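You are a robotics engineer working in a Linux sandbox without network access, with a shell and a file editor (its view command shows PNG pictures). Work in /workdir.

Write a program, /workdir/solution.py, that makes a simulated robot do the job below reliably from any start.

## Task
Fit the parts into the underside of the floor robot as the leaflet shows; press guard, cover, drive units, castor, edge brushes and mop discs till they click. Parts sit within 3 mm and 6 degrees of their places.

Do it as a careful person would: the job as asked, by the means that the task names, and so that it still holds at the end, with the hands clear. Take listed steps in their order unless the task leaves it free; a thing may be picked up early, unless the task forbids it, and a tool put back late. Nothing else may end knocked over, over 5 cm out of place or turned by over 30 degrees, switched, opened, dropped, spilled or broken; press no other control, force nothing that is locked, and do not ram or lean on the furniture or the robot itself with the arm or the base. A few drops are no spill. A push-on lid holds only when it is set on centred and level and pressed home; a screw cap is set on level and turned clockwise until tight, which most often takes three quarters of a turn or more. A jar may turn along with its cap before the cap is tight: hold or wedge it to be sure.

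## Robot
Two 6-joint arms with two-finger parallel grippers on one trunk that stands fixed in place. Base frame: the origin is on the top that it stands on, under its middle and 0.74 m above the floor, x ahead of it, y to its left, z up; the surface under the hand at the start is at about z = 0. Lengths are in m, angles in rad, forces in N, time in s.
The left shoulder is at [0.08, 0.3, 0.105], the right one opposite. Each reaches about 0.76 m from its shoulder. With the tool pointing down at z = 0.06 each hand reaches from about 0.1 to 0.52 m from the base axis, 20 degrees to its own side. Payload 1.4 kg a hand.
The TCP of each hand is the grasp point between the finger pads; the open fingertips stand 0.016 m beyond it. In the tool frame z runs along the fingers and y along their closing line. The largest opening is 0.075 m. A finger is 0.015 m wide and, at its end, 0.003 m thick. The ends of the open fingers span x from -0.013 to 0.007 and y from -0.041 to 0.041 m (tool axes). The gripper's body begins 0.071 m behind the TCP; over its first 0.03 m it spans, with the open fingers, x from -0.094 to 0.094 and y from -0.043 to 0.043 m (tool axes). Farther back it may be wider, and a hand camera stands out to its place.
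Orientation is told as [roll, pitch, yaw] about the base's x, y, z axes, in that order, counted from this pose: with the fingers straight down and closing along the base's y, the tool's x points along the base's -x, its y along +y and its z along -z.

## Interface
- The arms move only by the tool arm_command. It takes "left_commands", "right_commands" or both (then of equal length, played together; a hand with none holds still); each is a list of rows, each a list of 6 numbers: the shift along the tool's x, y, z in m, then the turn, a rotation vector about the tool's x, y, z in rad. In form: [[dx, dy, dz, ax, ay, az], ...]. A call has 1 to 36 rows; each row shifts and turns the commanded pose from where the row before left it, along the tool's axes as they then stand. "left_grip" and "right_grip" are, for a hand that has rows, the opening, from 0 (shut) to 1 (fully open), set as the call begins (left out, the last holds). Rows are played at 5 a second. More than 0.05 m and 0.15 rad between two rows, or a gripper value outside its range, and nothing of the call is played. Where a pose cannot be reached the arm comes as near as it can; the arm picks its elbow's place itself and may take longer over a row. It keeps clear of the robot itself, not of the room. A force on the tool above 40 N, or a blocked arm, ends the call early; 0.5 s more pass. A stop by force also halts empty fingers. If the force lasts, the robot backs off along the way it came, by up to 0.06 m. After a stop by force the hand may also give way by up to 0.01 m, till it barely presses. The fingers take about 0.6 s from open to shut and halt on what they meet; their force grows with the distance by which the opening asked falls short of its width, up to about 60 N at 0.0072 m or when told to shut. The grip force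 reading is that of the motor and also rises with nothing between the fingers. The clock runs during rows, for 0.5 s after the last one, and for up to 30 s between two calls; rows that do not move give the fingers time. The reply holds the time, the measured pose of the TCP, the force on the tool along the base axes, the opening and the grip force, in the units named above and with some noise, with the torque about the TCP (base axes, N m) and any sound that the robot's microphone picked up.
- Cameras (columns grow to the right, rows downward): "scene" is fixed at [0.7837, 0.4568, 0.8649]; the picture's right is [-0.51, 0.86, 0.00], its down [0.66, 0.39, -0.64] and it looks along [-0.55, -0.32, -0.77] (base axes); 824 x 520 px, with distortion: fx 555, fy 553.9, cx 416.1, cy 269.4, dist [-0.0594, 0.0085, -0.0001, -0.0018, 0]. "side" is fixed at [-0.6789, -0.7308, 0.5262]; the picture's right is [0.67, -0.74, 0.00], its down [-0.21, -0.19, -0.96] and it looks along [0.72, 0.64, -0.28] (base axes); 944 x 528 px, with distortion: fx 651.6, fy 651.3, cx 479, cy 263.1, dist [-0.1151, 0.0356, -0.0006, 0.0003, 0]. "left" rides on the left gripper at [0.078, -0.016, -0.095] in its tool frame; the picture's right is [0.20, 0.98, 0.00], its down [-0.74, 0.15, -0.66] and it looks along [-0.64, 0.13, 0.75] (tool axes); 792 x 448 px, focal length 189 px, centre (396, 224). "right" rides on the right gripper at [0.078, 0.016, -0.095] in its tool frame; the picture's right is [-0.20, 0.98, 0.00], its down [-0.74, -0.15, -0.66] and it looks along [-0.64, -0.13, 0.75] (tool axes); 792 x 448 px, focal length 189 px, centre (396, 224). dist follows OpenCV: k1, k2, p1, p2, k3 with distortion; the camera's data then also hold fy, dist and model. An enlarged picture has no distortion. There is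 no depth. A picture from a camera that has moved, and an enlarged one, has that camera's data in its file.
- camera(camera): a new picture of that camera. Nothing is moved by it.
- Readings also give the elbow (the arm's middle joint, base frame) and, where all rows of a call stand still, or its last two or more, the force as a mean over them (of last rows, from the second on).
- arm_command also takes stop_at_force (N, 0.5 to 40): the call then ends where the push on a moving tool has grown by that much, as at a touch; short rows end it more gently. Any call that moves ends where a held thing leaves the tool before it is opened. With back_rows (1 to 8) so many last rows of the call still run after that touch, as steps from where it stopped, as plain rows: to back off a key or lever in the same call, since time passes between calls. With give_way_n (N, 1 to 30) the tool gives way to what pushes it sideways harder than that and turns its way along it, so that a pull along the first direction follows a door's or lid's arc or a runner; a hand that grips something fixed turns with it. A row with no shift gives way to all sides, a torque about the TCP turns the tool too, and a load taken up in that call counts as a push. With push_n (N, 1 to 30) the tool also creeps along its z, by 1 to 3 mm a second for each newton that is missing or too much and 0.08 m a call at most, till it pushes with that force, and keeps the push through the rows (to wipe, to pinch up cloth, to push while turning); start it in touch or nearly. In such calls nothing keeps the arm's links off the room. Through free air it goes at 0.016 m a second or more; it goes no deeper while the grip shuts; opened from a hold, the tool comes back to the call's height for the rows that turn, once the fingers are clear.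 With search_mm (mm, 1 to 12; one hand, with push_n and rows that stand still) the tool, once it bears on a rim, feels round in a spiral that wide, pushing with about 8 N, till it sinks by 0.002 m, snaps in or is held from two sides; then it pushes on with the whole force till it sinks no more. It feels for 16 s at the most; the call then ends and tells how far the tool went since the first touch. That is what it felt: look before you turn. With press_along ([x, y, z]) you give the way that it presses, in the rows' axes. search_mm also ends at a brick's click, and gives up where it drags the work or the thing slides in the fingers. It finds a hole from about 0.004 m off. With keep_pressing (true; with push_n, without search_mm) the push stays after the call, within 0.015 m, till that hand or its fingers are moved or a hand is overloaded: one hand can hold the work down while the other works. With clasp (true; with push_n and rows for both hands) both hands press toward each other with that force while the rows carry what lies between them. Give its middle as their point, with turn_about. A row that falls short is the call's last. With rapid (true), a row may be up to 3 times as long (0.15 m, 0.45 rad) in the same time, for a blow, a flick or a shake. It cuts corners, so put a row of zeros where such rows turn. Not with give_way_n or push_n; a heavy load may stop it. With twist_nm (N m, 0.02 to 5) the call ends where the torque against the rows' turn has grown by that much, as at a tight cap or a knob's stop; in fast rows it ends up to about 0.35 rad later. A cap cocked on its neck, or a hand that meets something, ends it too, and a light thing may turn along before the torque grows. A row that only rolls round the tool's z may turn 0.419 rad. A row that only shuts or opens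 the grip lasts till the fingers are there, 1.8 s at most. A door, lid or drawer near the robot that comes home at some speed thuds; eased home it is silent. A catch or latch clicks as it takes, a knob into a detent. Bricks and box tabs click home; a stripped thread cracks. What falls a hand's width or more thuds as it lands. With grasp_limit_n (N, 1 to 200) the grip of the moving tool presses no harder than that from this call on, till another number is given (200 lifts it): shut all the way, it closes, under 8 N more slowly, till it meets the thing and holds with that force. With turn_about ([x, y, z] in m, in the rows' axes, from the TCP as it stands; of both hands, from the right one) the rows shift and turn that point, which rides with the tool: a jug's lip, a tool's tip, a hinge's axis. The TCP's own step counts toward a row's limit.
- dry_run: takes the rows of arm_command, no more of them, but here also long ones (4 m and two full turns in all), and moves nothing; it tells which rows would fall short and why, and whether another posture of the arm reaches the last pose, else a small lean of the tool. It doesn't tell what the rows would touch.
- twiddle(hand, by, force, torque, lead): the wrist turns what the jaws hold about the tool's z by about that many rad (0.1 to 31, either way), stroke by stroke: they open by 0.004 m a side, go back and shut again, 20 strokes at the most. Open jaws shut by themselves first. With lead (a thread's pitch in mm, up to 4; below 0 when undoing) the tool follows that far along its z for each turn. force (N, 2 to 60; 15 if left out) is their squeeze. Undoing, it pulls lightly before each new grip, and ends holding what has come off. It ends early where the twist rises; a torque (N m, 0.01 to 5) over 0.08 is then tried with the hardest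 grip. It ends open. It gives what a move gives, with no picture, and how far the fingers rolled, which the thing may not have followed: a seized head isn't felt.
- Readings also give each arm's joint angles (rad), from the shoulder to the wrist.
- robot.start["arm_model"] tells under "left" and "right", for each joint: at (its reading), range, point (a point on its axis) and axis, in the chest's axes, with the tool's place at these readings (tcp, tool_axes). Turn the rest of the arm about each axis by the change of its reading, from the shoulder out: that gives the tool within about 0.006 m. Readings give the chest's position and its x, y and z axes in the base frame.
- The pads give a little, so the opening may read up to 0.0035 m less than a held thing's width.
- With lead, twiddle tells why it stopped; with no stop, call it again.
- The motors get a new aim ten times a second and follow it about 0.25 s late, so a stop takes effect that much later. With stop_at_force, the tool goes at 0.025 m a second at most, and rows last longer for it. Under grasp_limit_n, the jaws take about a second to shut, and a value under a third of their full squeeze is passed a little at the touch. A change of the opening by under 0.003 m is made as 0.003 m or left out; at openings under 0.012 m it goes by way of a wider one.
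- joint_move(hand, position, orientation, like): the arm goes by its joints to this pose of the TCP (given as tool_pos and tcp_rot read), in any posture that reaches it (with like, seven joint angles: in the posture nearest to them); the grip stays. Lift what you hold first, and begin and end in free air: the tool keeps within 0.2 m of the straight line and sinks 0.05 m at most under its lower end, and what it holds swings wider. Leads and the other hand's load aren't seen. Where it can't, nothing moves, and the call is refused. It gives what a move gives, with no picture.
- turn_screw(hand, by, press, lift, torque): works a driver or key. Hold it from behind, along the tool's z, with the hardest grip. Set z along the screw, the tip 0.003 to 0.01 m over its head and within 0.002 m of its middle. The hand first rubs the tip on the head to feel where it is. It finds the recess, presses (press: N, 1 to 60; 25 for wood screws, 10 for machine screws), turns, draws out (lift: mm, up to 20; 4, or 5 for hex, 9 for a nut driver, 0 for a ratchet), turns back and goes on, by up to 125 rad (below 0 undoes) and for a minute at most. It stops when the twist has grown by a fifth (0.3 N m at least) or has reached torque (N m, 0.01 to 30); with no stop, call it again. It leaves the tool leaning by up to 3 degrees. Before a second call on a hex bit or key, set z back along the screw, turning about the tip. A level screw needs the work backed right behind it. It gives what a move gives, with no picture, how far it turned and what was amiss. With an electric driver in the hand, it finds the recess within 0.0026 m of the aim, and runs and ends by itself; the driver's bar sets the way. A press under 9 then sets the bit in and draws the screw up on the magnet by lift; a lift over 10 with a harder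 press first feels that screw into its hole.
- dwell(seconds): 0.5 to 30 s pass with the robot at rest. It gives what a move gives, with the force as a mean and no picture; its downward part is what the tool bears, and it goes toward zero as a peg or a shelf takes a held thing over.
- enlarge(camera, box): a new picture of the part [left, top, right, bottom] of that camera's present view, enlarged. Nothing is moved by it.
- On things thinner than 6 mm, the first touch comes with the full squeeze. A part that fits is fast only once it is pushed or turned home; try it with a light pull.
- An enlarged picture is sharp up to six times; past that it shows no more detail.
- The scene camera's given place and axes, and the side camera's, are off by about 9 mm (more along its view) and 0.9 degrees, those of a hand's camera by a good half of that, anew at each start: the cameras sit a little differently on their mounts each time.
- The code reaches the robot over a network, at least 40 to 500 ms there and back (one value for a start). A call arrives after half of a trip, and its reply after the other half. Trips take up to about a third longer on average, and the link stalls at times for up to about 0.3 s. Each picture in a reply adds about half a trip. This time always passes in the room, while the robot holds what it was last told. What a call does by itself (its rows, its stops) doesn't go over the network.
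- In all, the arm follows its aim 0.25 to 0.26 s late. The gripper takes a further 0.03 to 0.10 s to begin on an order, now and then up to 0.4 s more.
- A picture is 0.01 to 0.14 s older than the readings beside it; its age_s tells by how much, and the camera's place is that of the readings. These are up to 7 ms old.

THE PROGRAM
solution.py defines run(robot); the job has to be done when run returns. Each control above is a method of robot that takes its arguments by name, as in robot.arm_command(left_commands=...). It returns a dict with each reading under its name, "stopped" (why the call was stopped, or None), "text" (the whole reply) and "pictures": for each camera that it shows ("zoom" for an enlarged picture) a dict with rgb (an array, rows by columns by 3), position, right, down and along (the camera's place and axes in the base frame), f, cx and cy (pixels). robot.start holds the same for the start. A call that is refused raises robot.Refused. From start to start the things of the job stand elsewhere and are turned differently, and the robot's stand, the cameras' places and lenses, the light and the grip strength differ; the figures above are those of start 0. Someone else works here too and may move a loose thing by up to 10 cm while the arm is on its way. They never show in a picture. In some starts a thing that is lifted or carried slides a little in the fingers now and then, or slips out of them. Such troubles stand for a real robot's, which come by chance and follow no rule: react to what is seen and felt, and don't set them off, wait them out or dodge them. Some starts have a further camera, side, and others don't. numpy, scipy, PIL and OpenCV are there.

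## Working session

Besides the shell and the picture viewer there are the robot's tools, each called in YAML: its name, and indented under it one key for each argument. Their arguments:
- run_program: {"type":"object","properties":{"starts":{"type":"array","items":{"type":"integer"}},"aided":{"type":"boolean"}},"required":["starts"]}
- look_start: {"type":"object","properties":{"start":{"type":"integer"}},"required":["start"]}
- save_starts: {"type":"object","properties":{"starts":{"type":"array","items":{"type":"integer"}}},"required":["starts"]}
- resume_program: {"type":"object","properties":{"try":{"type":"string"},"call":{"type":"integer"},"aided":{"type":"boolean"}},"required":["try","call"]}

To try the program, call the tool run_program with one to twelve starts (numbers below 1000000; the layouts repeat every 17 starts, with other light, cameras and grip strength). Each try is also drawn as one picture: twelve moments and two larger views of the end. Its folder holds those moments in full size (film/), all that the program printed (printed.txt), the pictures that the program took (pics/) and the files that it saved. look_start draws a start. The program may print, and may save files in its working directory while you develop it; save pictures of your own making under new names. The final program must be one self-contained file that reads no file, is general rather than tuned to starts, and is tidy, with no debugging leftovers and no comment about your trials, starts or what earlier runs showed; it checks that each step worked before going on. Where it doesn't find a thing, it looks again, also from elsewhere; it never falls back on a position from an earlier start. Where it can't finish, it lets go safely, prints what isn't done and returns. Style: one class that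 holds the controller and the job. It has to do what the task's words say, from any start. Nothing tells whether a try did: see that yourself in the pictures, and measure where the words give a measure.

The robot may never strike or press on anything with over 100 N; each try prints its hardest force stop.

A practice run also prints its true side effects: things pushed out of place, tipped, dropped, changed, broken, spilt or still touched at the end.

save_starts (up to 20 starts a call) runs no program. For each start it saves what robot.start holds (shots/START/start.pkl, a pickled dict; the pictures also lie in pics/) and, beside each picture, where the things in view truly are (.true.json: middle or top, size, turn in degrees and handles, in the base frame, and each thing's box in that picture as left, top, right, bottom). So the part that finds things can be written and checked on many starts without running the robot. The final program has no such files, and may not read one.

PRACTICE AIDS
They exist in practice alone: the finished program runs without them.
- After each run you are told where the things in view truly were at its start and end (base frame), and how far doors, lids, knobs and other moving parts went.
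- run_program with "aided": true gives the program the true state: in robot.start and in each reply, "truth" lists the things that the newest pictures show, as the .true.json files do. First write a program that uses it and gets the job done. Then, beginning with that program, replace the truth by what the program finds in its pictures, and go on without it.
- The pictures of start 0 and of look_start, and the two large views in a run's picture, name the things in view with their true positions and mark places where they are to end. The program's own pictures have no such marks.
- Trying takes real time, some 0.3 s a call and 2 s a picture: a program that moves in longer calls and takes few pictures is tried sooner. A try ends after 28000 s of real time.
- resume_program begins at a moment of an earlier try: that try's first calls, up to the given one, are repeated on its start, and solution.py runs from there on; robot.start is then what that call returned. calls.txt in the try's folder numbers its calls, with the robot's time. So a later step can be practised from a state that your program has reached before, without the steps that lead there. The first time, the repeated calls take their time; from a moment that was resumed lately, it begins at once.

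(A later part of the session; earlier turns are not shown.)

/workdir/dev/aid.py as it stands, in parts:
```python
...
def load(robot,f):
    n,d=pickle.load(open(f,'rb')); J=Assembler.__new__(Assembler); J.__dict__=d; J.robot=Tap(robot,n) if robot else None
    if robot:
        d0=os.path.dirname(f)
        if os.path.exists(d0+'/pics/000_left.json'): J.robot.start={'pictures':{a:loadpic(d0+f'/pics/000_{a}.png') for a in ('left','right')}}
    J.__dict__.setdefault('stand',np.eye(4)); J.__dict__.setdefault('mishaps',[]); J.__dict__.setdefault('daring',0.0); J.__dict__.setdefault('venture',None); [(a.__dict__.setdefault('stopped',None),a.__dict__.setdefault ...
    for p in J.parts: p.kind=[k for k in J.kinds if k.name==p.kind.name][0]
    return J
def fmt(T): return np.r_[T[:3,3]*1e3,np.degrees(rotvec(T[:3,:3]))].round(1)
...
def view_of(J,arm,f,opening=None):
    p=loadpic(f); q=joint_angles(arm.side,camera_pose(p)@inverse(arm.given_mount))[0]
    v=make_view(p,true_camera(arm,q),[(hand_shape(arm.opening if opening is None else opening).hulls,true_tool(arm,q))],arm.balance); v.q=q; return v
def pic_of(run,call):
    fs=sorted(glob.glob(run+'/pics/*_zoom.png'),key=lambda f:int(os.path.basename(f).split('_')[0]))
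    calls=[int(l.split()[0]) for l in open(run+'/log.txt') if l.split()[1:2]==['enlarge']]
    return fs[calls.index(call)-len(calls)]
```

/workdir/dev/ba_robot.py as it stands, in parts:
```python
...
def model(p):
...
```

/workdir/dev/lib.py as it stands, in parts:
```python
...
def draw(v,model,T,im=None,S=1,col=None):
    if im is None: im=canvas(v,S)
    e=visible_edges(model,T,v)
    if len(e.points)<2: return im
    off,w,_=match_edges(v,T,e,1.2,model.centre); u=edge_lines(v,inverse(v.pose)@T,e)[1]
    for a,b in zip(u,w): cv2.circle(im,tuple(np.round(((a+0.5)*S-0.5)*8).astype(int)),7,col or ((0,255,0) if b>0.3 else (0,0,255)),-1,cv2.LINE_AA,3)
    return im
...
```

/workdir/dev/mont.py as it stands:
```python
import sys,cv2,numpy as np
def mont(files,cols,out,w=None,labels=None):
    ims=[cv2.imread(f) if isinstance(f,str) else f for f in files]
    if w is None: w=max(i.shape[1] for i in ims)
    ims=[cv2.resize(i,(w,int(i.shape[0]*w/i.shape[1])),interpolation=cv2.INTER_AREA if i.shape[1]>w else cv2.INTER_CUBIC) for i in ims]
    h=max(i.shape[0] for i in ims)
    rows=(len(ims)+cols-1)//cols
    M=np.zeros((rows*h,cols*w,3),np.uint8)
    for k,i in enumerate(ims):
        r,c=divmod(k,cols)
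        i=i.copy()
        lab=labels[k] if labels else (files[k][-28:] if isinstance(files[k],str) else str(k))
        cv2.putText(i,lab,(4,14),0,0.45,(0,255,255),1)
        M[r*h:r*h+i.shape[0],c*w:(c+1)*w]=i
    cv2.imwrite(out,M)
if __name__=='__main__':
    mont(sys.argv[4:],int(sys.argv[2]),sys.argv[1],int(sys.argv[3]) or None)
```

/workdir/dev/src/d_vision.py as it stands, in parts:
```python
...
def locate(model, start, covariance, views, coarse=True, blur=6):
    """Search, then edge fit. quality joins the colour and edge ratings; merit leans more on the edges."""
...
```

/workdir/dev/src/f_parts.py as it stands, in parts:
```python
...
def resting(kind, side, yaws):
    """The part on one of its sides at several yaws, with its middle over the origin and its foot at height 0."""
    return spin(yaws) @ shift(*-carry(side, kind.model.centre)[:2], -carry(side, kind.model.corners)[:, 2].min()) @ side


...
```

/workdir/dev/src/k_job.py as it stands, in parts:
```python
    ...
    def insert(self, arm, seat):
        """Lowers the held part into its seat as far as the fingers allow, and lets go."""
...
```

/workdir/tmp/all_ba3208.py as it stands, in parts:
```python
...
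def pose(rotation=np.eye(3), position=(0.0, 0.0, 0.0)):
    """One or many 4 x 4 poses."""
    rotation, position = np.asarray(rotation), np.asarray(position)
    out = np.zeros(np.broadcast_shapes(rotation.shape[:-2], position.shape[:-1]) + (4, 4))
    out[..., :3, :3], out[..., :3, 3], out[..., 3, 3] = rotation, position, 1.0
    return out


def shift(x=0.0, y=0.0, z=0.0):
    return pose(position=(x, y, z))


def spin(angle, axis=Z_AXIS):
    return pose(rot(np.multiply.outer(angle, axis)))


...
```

```bash
cd /workdir; cat dev/src/h_look*; cat dev/src/k_job*
```

```text
    # -------------------------------------------------------- looking

    def look(self, arm, points):
        """The hand camera's enlarged view of the points."""
        given, place = self.robot.start["pictures"][arm.name], true_camera(arm, arm.q)
        local = carry(inverse(place), points)
        spots = local[:, :2] / np.maximum(local[:, 2:], 0.02) * given["f"] + [given["cx"], given["cy"]]
        size = np.array(given["rgb"].shape[1::-1], float)
        low, high = np.clip(spots.min(0), 0, size), np.clip(spots.max(0), 0, size)
        extent = size * np.clip(((high - low) / size).max(), 0.18, 1.0)
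        corner = np.clip((low + high - extent) / 2, 0, size - extent)
        reply = self.robot.enlarge(camera=arm.name, box=np.r_[corner, corner + extent].round().astype(int).tolist())
        self.listen(reply)
        picture = reply["pictures"]["zoom"]
        if arm.balance is None:
            arm.balance = board_tint([picture, given])
        if arm.balance is None:
            raise RuntimeError(f"the {arm.name} camera does not show the board")
        return make_view(picture, place, [(hand_shape(arm.opening).hulls, true_tool(arm, arm.q))], arm.balance)

    def covered(self, view, without=None):
        """The same view with the known parts, but for one, as things that block the sight."""
        parts = [(p.kind.model.hulls, p.pose) for p in self.parts if p is not without and p.pose is not None]
        return altered(view, blockers=view.blockers + parts)

    def viewpoints(self, arm, points, best_distance, unlike):
        """The best free posture, if any, unlike those given, from which the camera sees the points."""
        q = arm.postures
        tools = true_tool(arm, q)
        cameras = tools @ mount(arm)
        local = carry(inverse(cameras), points)
        slopes = local[..., :2] / np.maximum(local[..., 2:], 0.01)
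        seen = (np.abs(slopes[..., 0]) < 1.5) & (np.abs(slopes[..., 1]) < 1.1)
        in_tool = carry(inverse(tools), points)
        seen &= ~hidden(in_tool.reshape(-1, 3), mount(arm)[:3, 3], hand_shape(arm.opening).hulls).reshape(seen.shape)
        sight = cameras[:, :3, 3] - points.mean(0)
        cost = (4 * (1 - seen.mean(1)) + 2 * np.abs(np.log(norm(sight) / best_distance))
                + 2.5 * (1 - unit(sight)[:, 2]) + 0.3 * norm(slopes.mean(1)))
        cost += 2 * sum(np.exp(-(norm((q - other) * [2, 2, 2, 1.5, 1.5, 0.7]) / 1.2) ** 2) for other in unlike)
        order = np.argsort(cost)[:400]
        order = order[seen[order].mean(1) >= 0.6]
        return q[order[self.room(arm, q[order], self.obstacles(arm)) > 28 * MM][:1]] if len(order) else []

    # -------------------------------------------------------- the floor robot and the arms' errors

    def view_from_elsewhere(self, arm, points, distance, unlike):
        """A view of the points from a posture unlike those given, to which it is added."""
        self.take_over(arm)
        for q in self.viewpoints(arm, points, distance, unlike):
            unlike.append(q)
            self.travel(arm, q, FULL_OPENING)
            return self.look(arm, (points[:, None] + circle(0.045, sides=8)).reshape(-1, 3))
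        raise RuntimeError(f"the {arm.name} camera cannot get a view there")

    def search_deck(self, arm, view, spots):
        """The best fit of the floor robot to a view: first of its round outline, then at every yaw."""
        disc, fits = disc_shape(), [Record(quality=0.0)]
        discs = [anneal(disc, start, self.deck_doubt(arm, start[:3, 3]) + np.diag([5 * MM] * 2 + [0] * 4) ** 2, [view], 5)
                 for start, _ in prospects(disc, np.eye(4)[None], spots, [view], 10 * MM, 6)]
        for best in sorted(discs, key=lambda found: -found.score)[:2]:
            turned = best.pose @ spin(np.radians(np.arange(0, 360, 4)))
            scores = rate_edges(self.deck_model, best.pose, turned, [view], 3 * MM)
            peaks = np.flatnonzero((scores >= np.roll(scores, 1)) & (scores >= np.roll(scores, -1)))
            fits += [locate(self.deck_model, turned[k], np.diag([8 * MM] * 3 + [0.03, 0.03, 0.05]) ** 2, [view])
                     for k in peaks[np.argsort(-scores[peaks])[:3]]]
        return max(fits, key=lambda found: found.quality)

    def deck_doubt(self, arm, middle):
        """The covariance of where the floor robot seems to be, for what is unknown of the arm's errors."""
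        jacobian = camera_jacobian(arm, arm.q, middle)
        return 2 * jacobian @ arm.covariance @ jacobian.T + np.diag([1.5 * MM] * 3 + [0.006] * 3) ** 2

    def find_floor_robot(self):
        area = np.array(list(product(np.arange(0.15, 0.56, 0.01), np.arange(-0.42, 0.43, 0.01), [DECK_HEIGHT])))
        tried = {arm.name: [] for arm in self.arms}
        for arm in 4 * self.arms[::1 if self.deck is None or self.deck[1, 3] > 0 else -1]:
            spots = area[area[:, 1] * arm.side > -0.1]
            with suppress(RuntimeError):
                view = self.view_from_elsewhere(arm, spots[::47], 0.35, tried[arm.name])
                found = self.search_deck(arm, view, spots)
                self.trace("robot", view, self.deck_model, found, getattr(found, "pose", None))
                if found.quality > 0.45 and found.count > 120:
                    return self.move_deck(found.pose)
        raise RuntimeError("the floor robot was not found")

    def move_deck(self, place):
        """Takes note of where the floor robot is, with all that lies in it."""
        place = level(place, DECK_HEIGHT)
        for part in self.parts:
            if part.pose is not None and norm(part.pose[:2, 3] - self.deck[:2, 3]) < 0.135 and part.pose[2, 3] > 0.04:
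                part.pose = place @ inverse(self.deck) @ part.pose
        self.deck = place

    def find_board(self):
        """Finds the board under the floor robot and the leaflet behind it."""
        model, tried, views = board_shape(), [], []
        for _ in range(3):
            for arm in self.arms[::-1]:
                points = self.deck[:3, 3] + list(product((-0.16, 0, 0.18), arm.side * np.array([0.1, 0.25, 0.4]), [-0.06]))
                with suppress(RuntimeError):
                    views.append(self.view_from_elsewhere(arm, points, 0.38, tried))
                    views[-1].blockers.append((self.deck_model.hulls, self.deck))
            turned = shift(*self.deck[:2, 3]) @ spin(np.radians(np.arange(-180, 0, 3)))
            start = turned[np.argmax([rate_colours(model, place, place[None], views) for place in turned])]
            board = locate(model, start, np.diag([0.03, 0.03, 0.001, 0.003, 0.003, 0.05]) ** 2, views)
            behind = level(board.pose, 0) @ shift(y=0.174)
            doubt = np.linalg.inv(framed(behind[:3, :3], [0.02, 0.008, 0.002, 0.01, 0.005, 0.025]))
            leaflet = locate(leaflet_shape(), behind, doubt, views)
            for view in views: self.trace("board", view, model, board, start); self.trace("leaflet", view, leaflet_shape(), leaflet, behind)
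            if board.support > 0.3 and leaflet.support > 0.25:
                break
        self.board, self.leaflet = level(board.pose, 0), level(leaflet.pose, 0)

    def sight_deck(self, arm):
        """Looks at the floor robot and, if it is made out, learns the arm's errors from that."""
        covariance = self.deck_doubt(arm, carry(self.deck, self.deck_model.centre))
        margin = 2 * np.sqrt(np.trace(covariance[:3, :3]))
        view = self.look(arm, carry(self.deck, circle(0.145 + margin)))
        found = locate(self.deck_model, self.deck, covariance, [view])
        if found.quality < 0.5 and margin > 0.02:
            found = self.search_deck(arm, view, self.deck[:3, 3] + np.mgrid[-8:9, -8:9, 0:1].reshape(3, -1).T * 0.01)
        if found.quality < 0.45 or found.count < 120:
            return False
        camera = self.deck @ inverse(found.pose) @ view.pose
        lever = np.eye(6)
        lever[:3, 3:] = cross(camera[:3, 3] - carry(self.deck, self.deck_model.centre), np.eye(3))
        lever[:3, 3:] = -lever[:3, 3:].T
        scatter = lever @ np.linalg.inv(found.information) @ lever.T * 4 + np.diag([0.6 * MM] * 3 + [0.0025] * 3) ** 2
        arm.sightings.append(Record(q=arm.q, camera=camera, weight=np.linalg.cholesky(np.linalg.inv(scatter)).T))
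        calibrate(arm)
        return True

    def learn_arm(self, arm, wanted=9):
        self.take_over(arm)
        points = carry(self.deck, np.vstack([circle(0.12, sides=12), circle(0.06, sides=6)]))
        tried = []
        while len(arm.sightings) < wanted and len(tried) < 2 * wanted:
            for q in self.viewpoints(arm, points, 0.25, tried):
                self.travel(arm, q, FULL_OPENING)
                self.sight_deck(arm)
            tried.append(arm.q)
        if len(arm.sightings) < 4:
            raise RuntimeError(f"the {arm.name} camera does not make out the floor robot")

    def prepare(self):
        for arm in self.arms:
            self.anchor(arm)
            self.play(arm, arm.q + np.outer(np.linspace(0.25, 1, 4), [0, -0.25, 0.1, -0.1, 0, 0]))
            self.travel(arm, arm.rest)
        self.find_floor_robot()
        for arm in sorted(self.arms, key=lambda arm: -norm(arm.q - arm.rest)):
            self.learn_arm(arm)
        left, right = (arm.errors[6:8] for arm in self.arms)
        self.stand = shift(0.06) @ shift(*(left + right) / 2) @ spin((right[0] - left[0]) / 0.6) @ shift(-0.06)
        self.find_board()

    # -------------------------------------------------------- parts in view

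    def sight_part(self, arm, part, guesses, axes=np.eye(3), any_way=False):
        """Looks at a part and fits its model, from one guess (a pose and its sigmas) after another."""
        kind, best = part.kind, Record(pose=None, merit=0.0, edge=0.0)
        for start, sigmas in guesses:
            margin = 2.5 * max(sigmas[:3]) + 6 * MM
            corners = kind.corners + margin * np.sign(kind.corners - kind.model.centre)
            view = self.covered(self.look(arm, carry(start, corners)), part)
            view.blockers.append((self.deck_model.hulls, self.deck))
            keep = np.eye(6)
            keep[3:, 3:] -= 0.99 * kind.round * np.outer(start[:3, 2], start[:3, 2])
            covariance = keep @ np.linalg.inv(framed(axes, sigmas)) @ keep.T
            fits = [locate(kind.model, start, covariance, [view], coarse=False, blur=2),
                    locate(kind.model, start, covariance, [view])]
            likeliest = max(fits, key=lambda found: found.merit).pose
            fits += [verify(kind.model, other, view) for other in look_alikes(kind, likeliest) if any_way]
            for found in fits:
                if found.edge > (0.56 if found.quality > SEEN else 0.88) and found.merit > 1.04 * best.merit:
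                    best = found
            self.trace("part", view, kind.model, best if any(best is f for f in fits) else fits[1], start, [round(float(f.merit), 2) for f in fits])
            if best.edge > 0.85:
                break
        return best.pose

    def sight_loose(self, arm, part, doubt):
        tilt = 0.07 if self.uneven(part.kind, part.pose) else 0.025
        sigmas = doubt * np.array([4 * MM, 4 * MM, 2.5 * MM, tilt, tilt, 0.08])
        guesses = [(part.pose, sigmas), (self.rested(part, 0.35), sigmas * [3, 3, 1, 1, 1, 3]), (part.pose, 2.5 * sigmas)]
        place = self.sight_part(arm, part, guesses, any_way=doubt >= 1)
        if place is None:
            self.lose(part, "is not where it was")
        part.pose = place

    def sight_held(self, arm, or_else=()):
        """Measures how the held part sits in the fingers."""
        part, tool = arm.part, true_tool(arm, arm.q)
        part.pose = tool @ arm.held
        guesses = [(part.pose, [2 * MM, 0.6 * MM, 2.5 * MM, 0.02, 0.06, 0.02]),
                   *((tool @ held, [3 * MM, 1.5 * MM, 3 * MM, 0.12, 0.1, 0.12]) for held in or_else),
                   (part.pose, [6 * MM, MM, 6 * MM, 0.06, 0.25, 0.06])]
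        place = self.sight_part(arm, part, guesses, tool[:3, :3]) if self.holds(arm) else None
        if place is None:
            raise RuntimeError(f"the {part.kind.name} is not held as it should be")
        part.pose, arm.held = place, inverse(tool) @ place

    def deck_here(self, arm):
        """The floor robot's pose as this arm's camera sees it from where it is."""
        view = self.covered(self.look(arm, carry(self.deck, circle(0.14))))
        found = locate(self.deck_model, self.deck, np.diag([3 * MM] * 3 + [0.015] * 3) ** 2, [view])
        self.trace("deck", view, self.deck_model, found, self.deck)
        if found.edge < 0.6:
            raise RuntimeError("the floor robot is not where it was")
        return found.pose

    def lose(self, part, why):
        part.last, part.pose = part.pose, None
        raise RuntimeError(f"the {part.kind.name} {why}")

    # -------------------------------------------------------- carrying

    def way_down(self, arm, part, grip):
        """The opening that best passes between a part and its neighbours, and the height from which they are near."""
        tool, heights = part.pose @ grip.pose, np.linspace(0, HOVER, 10)
        q = solve(arm, pose(position=np.outer(heights, upward(tool))) @ tool)[0]
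        centres = arm_balls(arm, q, grip.opening)[0][:, :2 * len(FINGER_BALLS)]
        gaps = np.min([distance(centres.reshape(-1, 3), body) for body in self.obstacles(without=part)], 0)
        gaps = (gaps.reshape(len(q), -1) - np.tile(FINGER_BALLS[:, 3], 2)).min(1)
        leeway = (grip.opening - grip.width) / 2
        leeway = min(leeway, max(4 * MM, (leeway + gaps.min()) / 2))
        return grip.width + 2 * leeway, heights[gaps < 9 * MM].max(initial=0.0) + 5 * MM

    def pick(self, move):
        """Takes the part up, unless a close look shows that it lies otherwise than was planned for."""
        part, arm, grip = move.part, move.arm, move.grip
        part.pose = move.start
        rise = upward(part.pose @ grip.pose)
        tips = carry(part.pose @ grip.pose, FINGERTIPS)
        above = (carry(part.pose, part.kind.corners) @ rise).max() - (tips @ rise).min()
        opening, clear = self.way_down(arm, part, grip)
        close, leeway = min(above, 22 * MM) + 4 * MM, (opening - grip.width) / 2

        def poised(height):
            return shift(*height * rise) @ part.pose @ grip.pose

        self.take_over(arm)
        self.venture = arm, poised(0)
        self.travel(arm, solve(arm, poised(max(HOVER, above + 15 * MM, clear)))[0], opening)
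        self.sight_loose(arm, part, 1.0)
        if norm(gap(move.start, part.pose, part.kind.model.centre) * [1, 1, 1, 0.05, 0.05, 0.05]) > 12 * MM:
            return False
        if clear > close:
            self.reach(arm, poised(clear), tolerance=1.5 * MM, tries=3)
        for _ in range(4):
            self.reach(arm, poised(close), tolerance=min(1.5 * MM, leeway / 3))
            if arm.push > TOUCH:
                self.lift(arm, 15 * MM)
            self.sight_loose(arm, part, 0.4)
            if abs((inverse(true_tool(arm, arm.q)) @ poised(close))[1, 3]) < leeway / 3:
                break
        self.glide(arm, part.pose @ grip.pose)
        self.settle(arm, part.pose @ grip.pose, tolerance=1.5 * MM, tries=1)
        if gap(part.pose @ grip.pose, true_tool(arm, arm.q))[:3] @ rise > 6 * MM:
            self.lift(arm, 25 * MM)
            raise RuntimeError(f"the fingers do not get around the {part.kind.name}")
        self.settle(arm, part.pose @ grip.pose, tolerance=1.5 * MM, tries=2)
        self.set_grip(arm, 0.0, grasp_limit_n=SQUEEZE)
        off = inverse(part.pose @ grip.pose) @ true_tool(arm, arm.q)
        off = pose(rot(rotvec(off[:3, :3]) * Y_AXIS), off[:3, 3] * [1, 0, 1])
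        arm.part, arm.width, arm.held = part, grip.width, inverse(grip.snug @ off)
        arm.origin, part.clicked, part.presses = part.pose, False, 0
        if self.holds(arm):
            self.glide(arm, raised(true_tool(arm, arm.q), HOVER), lead=1.4)
        self.sight_held(arm, [inverse(grip.pose @ off)])
        return True

    def let_go(self, arm):
        if arm.push > TOUCH:
            self.relax(arm)
        arm.part.pose = true_tool(arm, arm.q) @ arm.held
        self.set_grip(arm, arm.opening + 9 * MM)
        arm.part = None
        self.lift(arm)

    def holds(self, arm):
        return arm.opening > arm.width - 5 * MM

    def set_down(self, arm, place):
        part = arm.part
        self.venture = arm, place @ inverse(arm.held)
        self.travel(arm, solve(arm, raised(place, 25 * MM) @ inverse(arm.held))[0])
        with suppress(RuntimeError):
            self.sight_held(arm)
        if not self.holds(arm):
            raise RuntimeError(f"the {part.kind.name} has slipped out of the fingers")
        self.reach(arm, raised(place, 3 * MM) @ inverse(arm.held), tolerance=2 * MM, tries=3)
        foot = carry(true_tool(arm, arm.q) @ arm.held, part.kind.corners)[:, 2].min()
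        if arm.push < TOUCH:
            depth = foot - carry(place, part.kind.corners)[:, 2].min() + 3 * MM
            self.dip(arm, depth, carry(arm.held, part.kind.model.centre))
        self.let_go(arm)
        part.pose = place

    # -------------------------------------------------------- fitting

    def align(self, arm, seat, height, tolerance=0.9 * MM):
        """Brings the held part to a height over its seat and returns the seat as seen from there."""
        kind = arm.part.kind
        weights = [1, 1, 0.4, 0.02, 0.02, 0 if kind.round else kind.model.radius]
        for attempt in range(4):
            self.sight_held(arm)
            seen = self.deck_here(arm) @ seat
            miss = gap(arm.part.pose, raised(seen, height))
            self.trace("miss", miss)
            if attempt == 3 or self.clicked or norm(miss * weights) < tolerance * (1 + 0.4 * attempt):
                return seen
            self.reach(arm, raised(seen, height) @ inverse(arm.held), tolerance=tolerance, pivot=arm.held[:3, 3], tries=4)

    def insert(self, arm, seat):
        """Lowers the held part into its seat as far as the fingers allow, and lets go."""
        part, kind = arm.part, arm.part.kind
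        self.venture = arm, self.deck @ seat @ inverse(arm.held)
        self.travel(arm, solve(arm, raised(self.deck @ seat, kind.mouth + 22 * MM) @ inverse(arm.held))[0])
        self.clicked = False
        for aside in np.vstack([np.zeros((2, 3)), circle(1.3 * MM, sides=3)]):
            seen = self.align(arm, shift(*aside) @ seat, kind.mouth + 3 * MM)
            release = max(0.0, 2.5 * MM - carry(seat @ inverse(arm.held), FINGERTIPS)[:, 2].min())
            foot = arm.held[:3, 3]

            def height():
                return carry(true_tool(arm, arm.q), foot)[2] - seen[2, 3]

            def entered():
                return self.clicked or height() < max(kind.mouth - 4.5 * MM, release + 4.5 * MM)

            if not entered():
                self.dip(arm, height() - kind.mouth + 5.5 * MM, foot)
            self.trace("dipped", gap(raised(seen, kind.mouth), true_tool(arm, arm.q) @ arm.held))
            if entered() or self.bear_down(arm, foot, (3, 6, 9), entered):
                self.glide(arm, raised(seen, release - MM) @ inverse(arm.held), 3 * MM)
                self.trace("down", gap(raised(seen, release), true_tool(arm, arm.q) @ arm.held))
                if self.clicked or height() < release + 7.5 * MM:
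                    if kind.clicks and release < 2 * MM:
                        self.bear_down(arm, foot, PRESSES[:-2], lambda: self.clicked)
                    part.clicked = self.clicked
                    return self.let_go(arm)
            self.glide(arm, raised(seen, kind.mouth + 8 * MM) @ inverse(arm.held))
        raise RuntimeError(f"the {kind.name} does not go in")

    def press_home(self, part, seat):
        """Presses on the top of a part that lies in its seat with the fingertips."""
        kind = part.kind
        part.presses += 1
        arm, tool, tip = self.plan_press(part, seat)
        self.take_over(arm)
        self.travel(arm, solve(arm, raised(self.deck @ tool, 30 * MM))[0], kind.span)
        top = self.deck_here(arm) @ tool
        proud = max(0.0, carry(inverse(self.deck @ seat) @ part.pose, kind.model.corners)[:, 2].max() - kind.height)
        self.reach(arm, raised(top, proud + 4 * MM), tolerance=1.2 * MM, pivot=tip)
        self.clicked = False
        self.dip(arm, proud + 6 * MM, tip)
        self.bear_down(arm, tip, PRESSES if kind.clicks else PRESSES[:2], lambda: self.clicked)
        part.clicked |= self.clicked
        self.lift(arm, 35 * MM)
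        self.set_grip(arm, FULL_OPENING)
        return arm

    def check_seat(self, arm, part, seat):
        """Measures how a part lies in its seat and marks it as fitted if it is home."""
        kind = part.kind
        deck = self.deck_here(arm)
        place = self.sight_part(arm, part, [
            (raised(deck @ seat, height), [1.5 * MM, 1.5 * MM, 2 * MM + height / 3] + [0.02 + 4 * height] * 2 + [0.02])
            for height in (0.0, kind.mouth)])
        if place is None and not part.clicked:
            self.lose(part, "is not in its place")
        part.pose = self.deck @ (seat if place is None else inverse(deck) @ place)
        miss = gap(self.deck @ seat, part.pose, kind.model.centre)
        self.trace("seated", miss)
        if part.clicked or (norm(miss[:3]) < 2.3 * MM and norm(miss[3:5]) < 0.07 and (not kind.clicks or part.presses > 1)):
            part.seat, part.pose = seat, self.deck @ seat

    def deliver(self, move, seats):
        """Brings the held part to a seat or a stand, planning anew if it is not held as was meant."""
        part, arm = move.part, move.arm
        grip = grip_of(inverse(arm.held), move.grip.width)
        slid = norm(gap(move.grip.pose, grip.pose, PINCH * Z_AXIS) * [1, 1, 1, 0.05, 0.05, 0.05])
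        target = move.stand @ move.way
        if slid > 6 * MM or np.isinf(self.hold_costs(arm, target @ grip.pose[None], 0.01)[0]):
            grip.seats = move.grip.seats and slid < 15 * MM
            anew = self.best_move([part], seats, arm, [grip])
            if anew is None and move.seat is not None:
                raise RuntimeError(f"the {part.kind.name} is held askew")
            if anew is None:
                askew = target @ move.grip.snug @ arm.held
                feet = [carry(place, part.kind.corners)[:, 2].min() for place in (target, askew)]
                self.set_down(arm, raised(askew, feet[0] - feet[1]))
                part.last, part.pose = part.pose, None
                return
            move = anew
            self.trace("move", move)
        if move.seat is None:
            self.set_down(arm, move.stand @ move.way)
        else:
            self.insert(arm, move.seat @ move.way)
            self.check_seat(arm, part, move.seat @ move.way)

    def advance(self, kind):
        """Takes the next step toward fitting a part of this kind."""
        loose = [part for part in self.parts if part.kind is kind and part.seat is None]
        taken = [part.seat[:3, 3] for part in self.parts if part.kind is kind and part.seat is not None]
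        seats = [seat for seat in kind.seats if all(norm(seat[:3, 3] - spot) > MM for spot in taken)]
        for part, seat in product(loose, seats):
            relative = inverse(self.deck @ seat) @ part.pose
            way = spins(kind)[np.argmin(norm(gap(spins(kind), relative)[:, 3:]))]
            miss = gap(way, relative, kind.model.centre)
            sunk = miss[2] < kind.mouth - 2 * MM and norm(miss[:2]) < 3 * MM + 0.15 * (kind.mouth - miss[2])
            if sunk and norm(miss[3:]) < (0.25 if kind.clicks else 0.09) and part.presses < 2:
                return self.check_seat(self.press_home(part, seat @ way), part, seat @ way)
        for part in loose:
            part.pose = self.rested(part)
        move = self.best_move(loose, seats)
        if move is None:
            self.lose(loose[0], "cannot be brought to its place as it lies")
        self.trace("move", move)
        if self.pick(move):
            self.deliver(move, seats)

    # -------------------------------------------------------- the job

    def free_hand(self, arm):
        """Puts back what the hand still holds and lifts the hand clear."""
        part = arm.part
        if part is not None:
            self.set_grip(arm, 0.0)
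            part.pose = true_tool(arm, arm.q) @ arm.held
            if arm.opening > 8 * MM and norm(gap(part.pose, arm.origin)[:3]) > 8 * MM:
                arm.width = arm.opening
                if self.room(arm, arm.q, self.obstacles(arm, part)) < 8 * MM:
                    self.lift(arm, 30 * MM)
                self.set_down(arm, arm.origin)
            else:
                self.let_go(arm)
            part.last, part.pose = part.pose, None
        elif self.room(arm, arm.q, self.obstacles(arm)) < 10 * MM:
            self.lift(arm)

    def recover(self):
        """Frees the hands and makes sure of where the floor robot is."""
        for arm in self.arms:
            self.free_hand(arm)
        arm = min(self.arms, key=lambda arm: abs(self.deck[1, 3] - 0.3 * arm.side) + 0.2 * (norm(arm.q - arm.rest) < 0.15))
        try:
            self.view_from_elsewhere(arm, carry(self.deck, circle(0.11, sides=12)), 0.25, [])
            self.deck_here(arm)
        except RuntimeError:
            self.find_floor_robot()

    def fit_all(self, kind):
        troubled, self.mishaps = False, []
        for _ in range(10 + 20 * len(kind.seats)):
            if all(part.seat is not None for part in self.parts if part.kind is kind):
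                return
            self.venture = None
            try:
                if troubled:
                    self.recover()
                troubled = False
                if any(part.pose is None for part in self.parts):
                    self.trace("checkpoint")
                    self.search()
                    self.trace("checkpoint")
                self.advance(kind)
            except RuntimeError as trouble:
                print(f"Trying again: {trouble}.")
                self.trace("TROUBLE", trouble)
                troubled = True
                if self.venture:
                    self.mishaps += [self.venture] * (1 + 2 * self.venture[0].adrift)
            self.trace("checkpoint")
        raise RuntimeError(f"the {kind.name} could not be fitted")

    def withdraw(self):
        for arm in sorted(self.arms, key=lambda arm: -norm(arm.q - arm.rest)):
            for _ in range(2):
                with suppress(RuntimeError, self.robot.Refused):
                    self.free_hand(arm)
                    self.travel(arm, arm.rest)
                    break

    def run(self):
        try:
            self.prepare()
            for kind in self.kinds:
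                self.fit_all(kind)
        except (RuntimeError, LookupError, self.robot.Refused) as trouble:
            print(f"Stopping: {trouble}.")
        self.withdraw()
        undone = [part.kind.name for part in self.parts if part.seat is None]
        print("Not fitted: " + ", ".join(undone) + "." if undone else "All parts are fitted.")

    def trace(self, *args):
        pass
```

```bash
cd /workdir; cat > dev/t_roll.py <<'EOF'
import sys; sys.path.insert(0,'/workdir/dev')
from aid import *
run='/workdir/runs/034_start232'
J=load(None,run+'/c128.pkl'); arm=J.arms[0]; kind=J.kinds[0]
import time
outs=[]
for call in (162,301,455):
    v=view_of(J,arm,pic_of(run,call),0.075)
    res=[]
    t=time.time()
    for roll in range(0,360,30):
        for yaw in (-55,125):
            side=spin(np.radians(roll),X_AXIS)
            st=shift(0.563,0.495)@resting(kind,side,np.radians([yaw]))[0]
            f=locate(kind.model,st,np.diag([12*MM,12*MM,3*MM,.1,.1,.12])**2,[v])
            res.append((round(float(f.quality),2),round(f.edge,2),roll,yaw,f))
    res.sort(key=lambda r:-r[0]*r[1])
    print(call,time.time()-t,[(r[:4],fmt(r[4].pose@shift(*kind.model.centre))) for r in res[:4]])
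    cv2.imwrite(f'tmp/r{call}.jpg',draw(v,kind.model,res[0][4].pose))
EOF
python dev/t_roll.py; python dev/mont.py tmp/m.png 2 800 tmp/r162.jpg tmp/r301.jpg tmp/r455.jpg runs/034_start232/v0118_confirm.jpg
```

```text
162 2.5420873165130615 [((0.59, 0.76, 90, -55), array([562. , 495.6,  10.1,  82.4, -42.3, -44.2])), ((0.58, 0.76, 120, -55), array([562. , 495.6,  10.2,  82.7, -42.4, -44.1])), ((0.55, 0.75, 60, -55), array([561.9, 495.5,  10.4,  81.1, -41.6, -44.5])), ((0.47, 0.68, 210, -55), array([ 566.3,  498.4,    6.5, -139.7,   75.2,  -15.2]))]
301 2.475912094116211 [((0.52, 0.75, 60, -55), array([565.2, 490.3,  14.7,  81.7, -42.5, -44.4])), ((0.5, 0.72, 90, -55), array([565.7, 490.3,  14.2,  82.7, -43.2, -44. ])), ((0.5, 0.72, 120, -55), array([565.7, 490.3,  14.1,  82.8, -43.3, -44. ])), ((0.33, 0.68, 270, 125), array([565.3, 490.4,  14.4, -49. , -94.3,  92.7]))]
455 2.495903491973877 [((0.56, 0.73, 90, -55), array([566.1, 490.7,  15.8,  82.7, -43.2, -43.8])), ((0.56, 0.73, 120, -55), array([566.2, 490.7,  15.8,  82.9, -43.4, -43.8])), ((0.49, 0.66, 60, -55), array([563.9, 490.6,  16.9,  79.3, -40.8, -45.5])), ((0.4, 0.58, 180, 125), array([ 566. ,  490.1,   16.3,  -83.3, -156.8,    5.4]))]
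```

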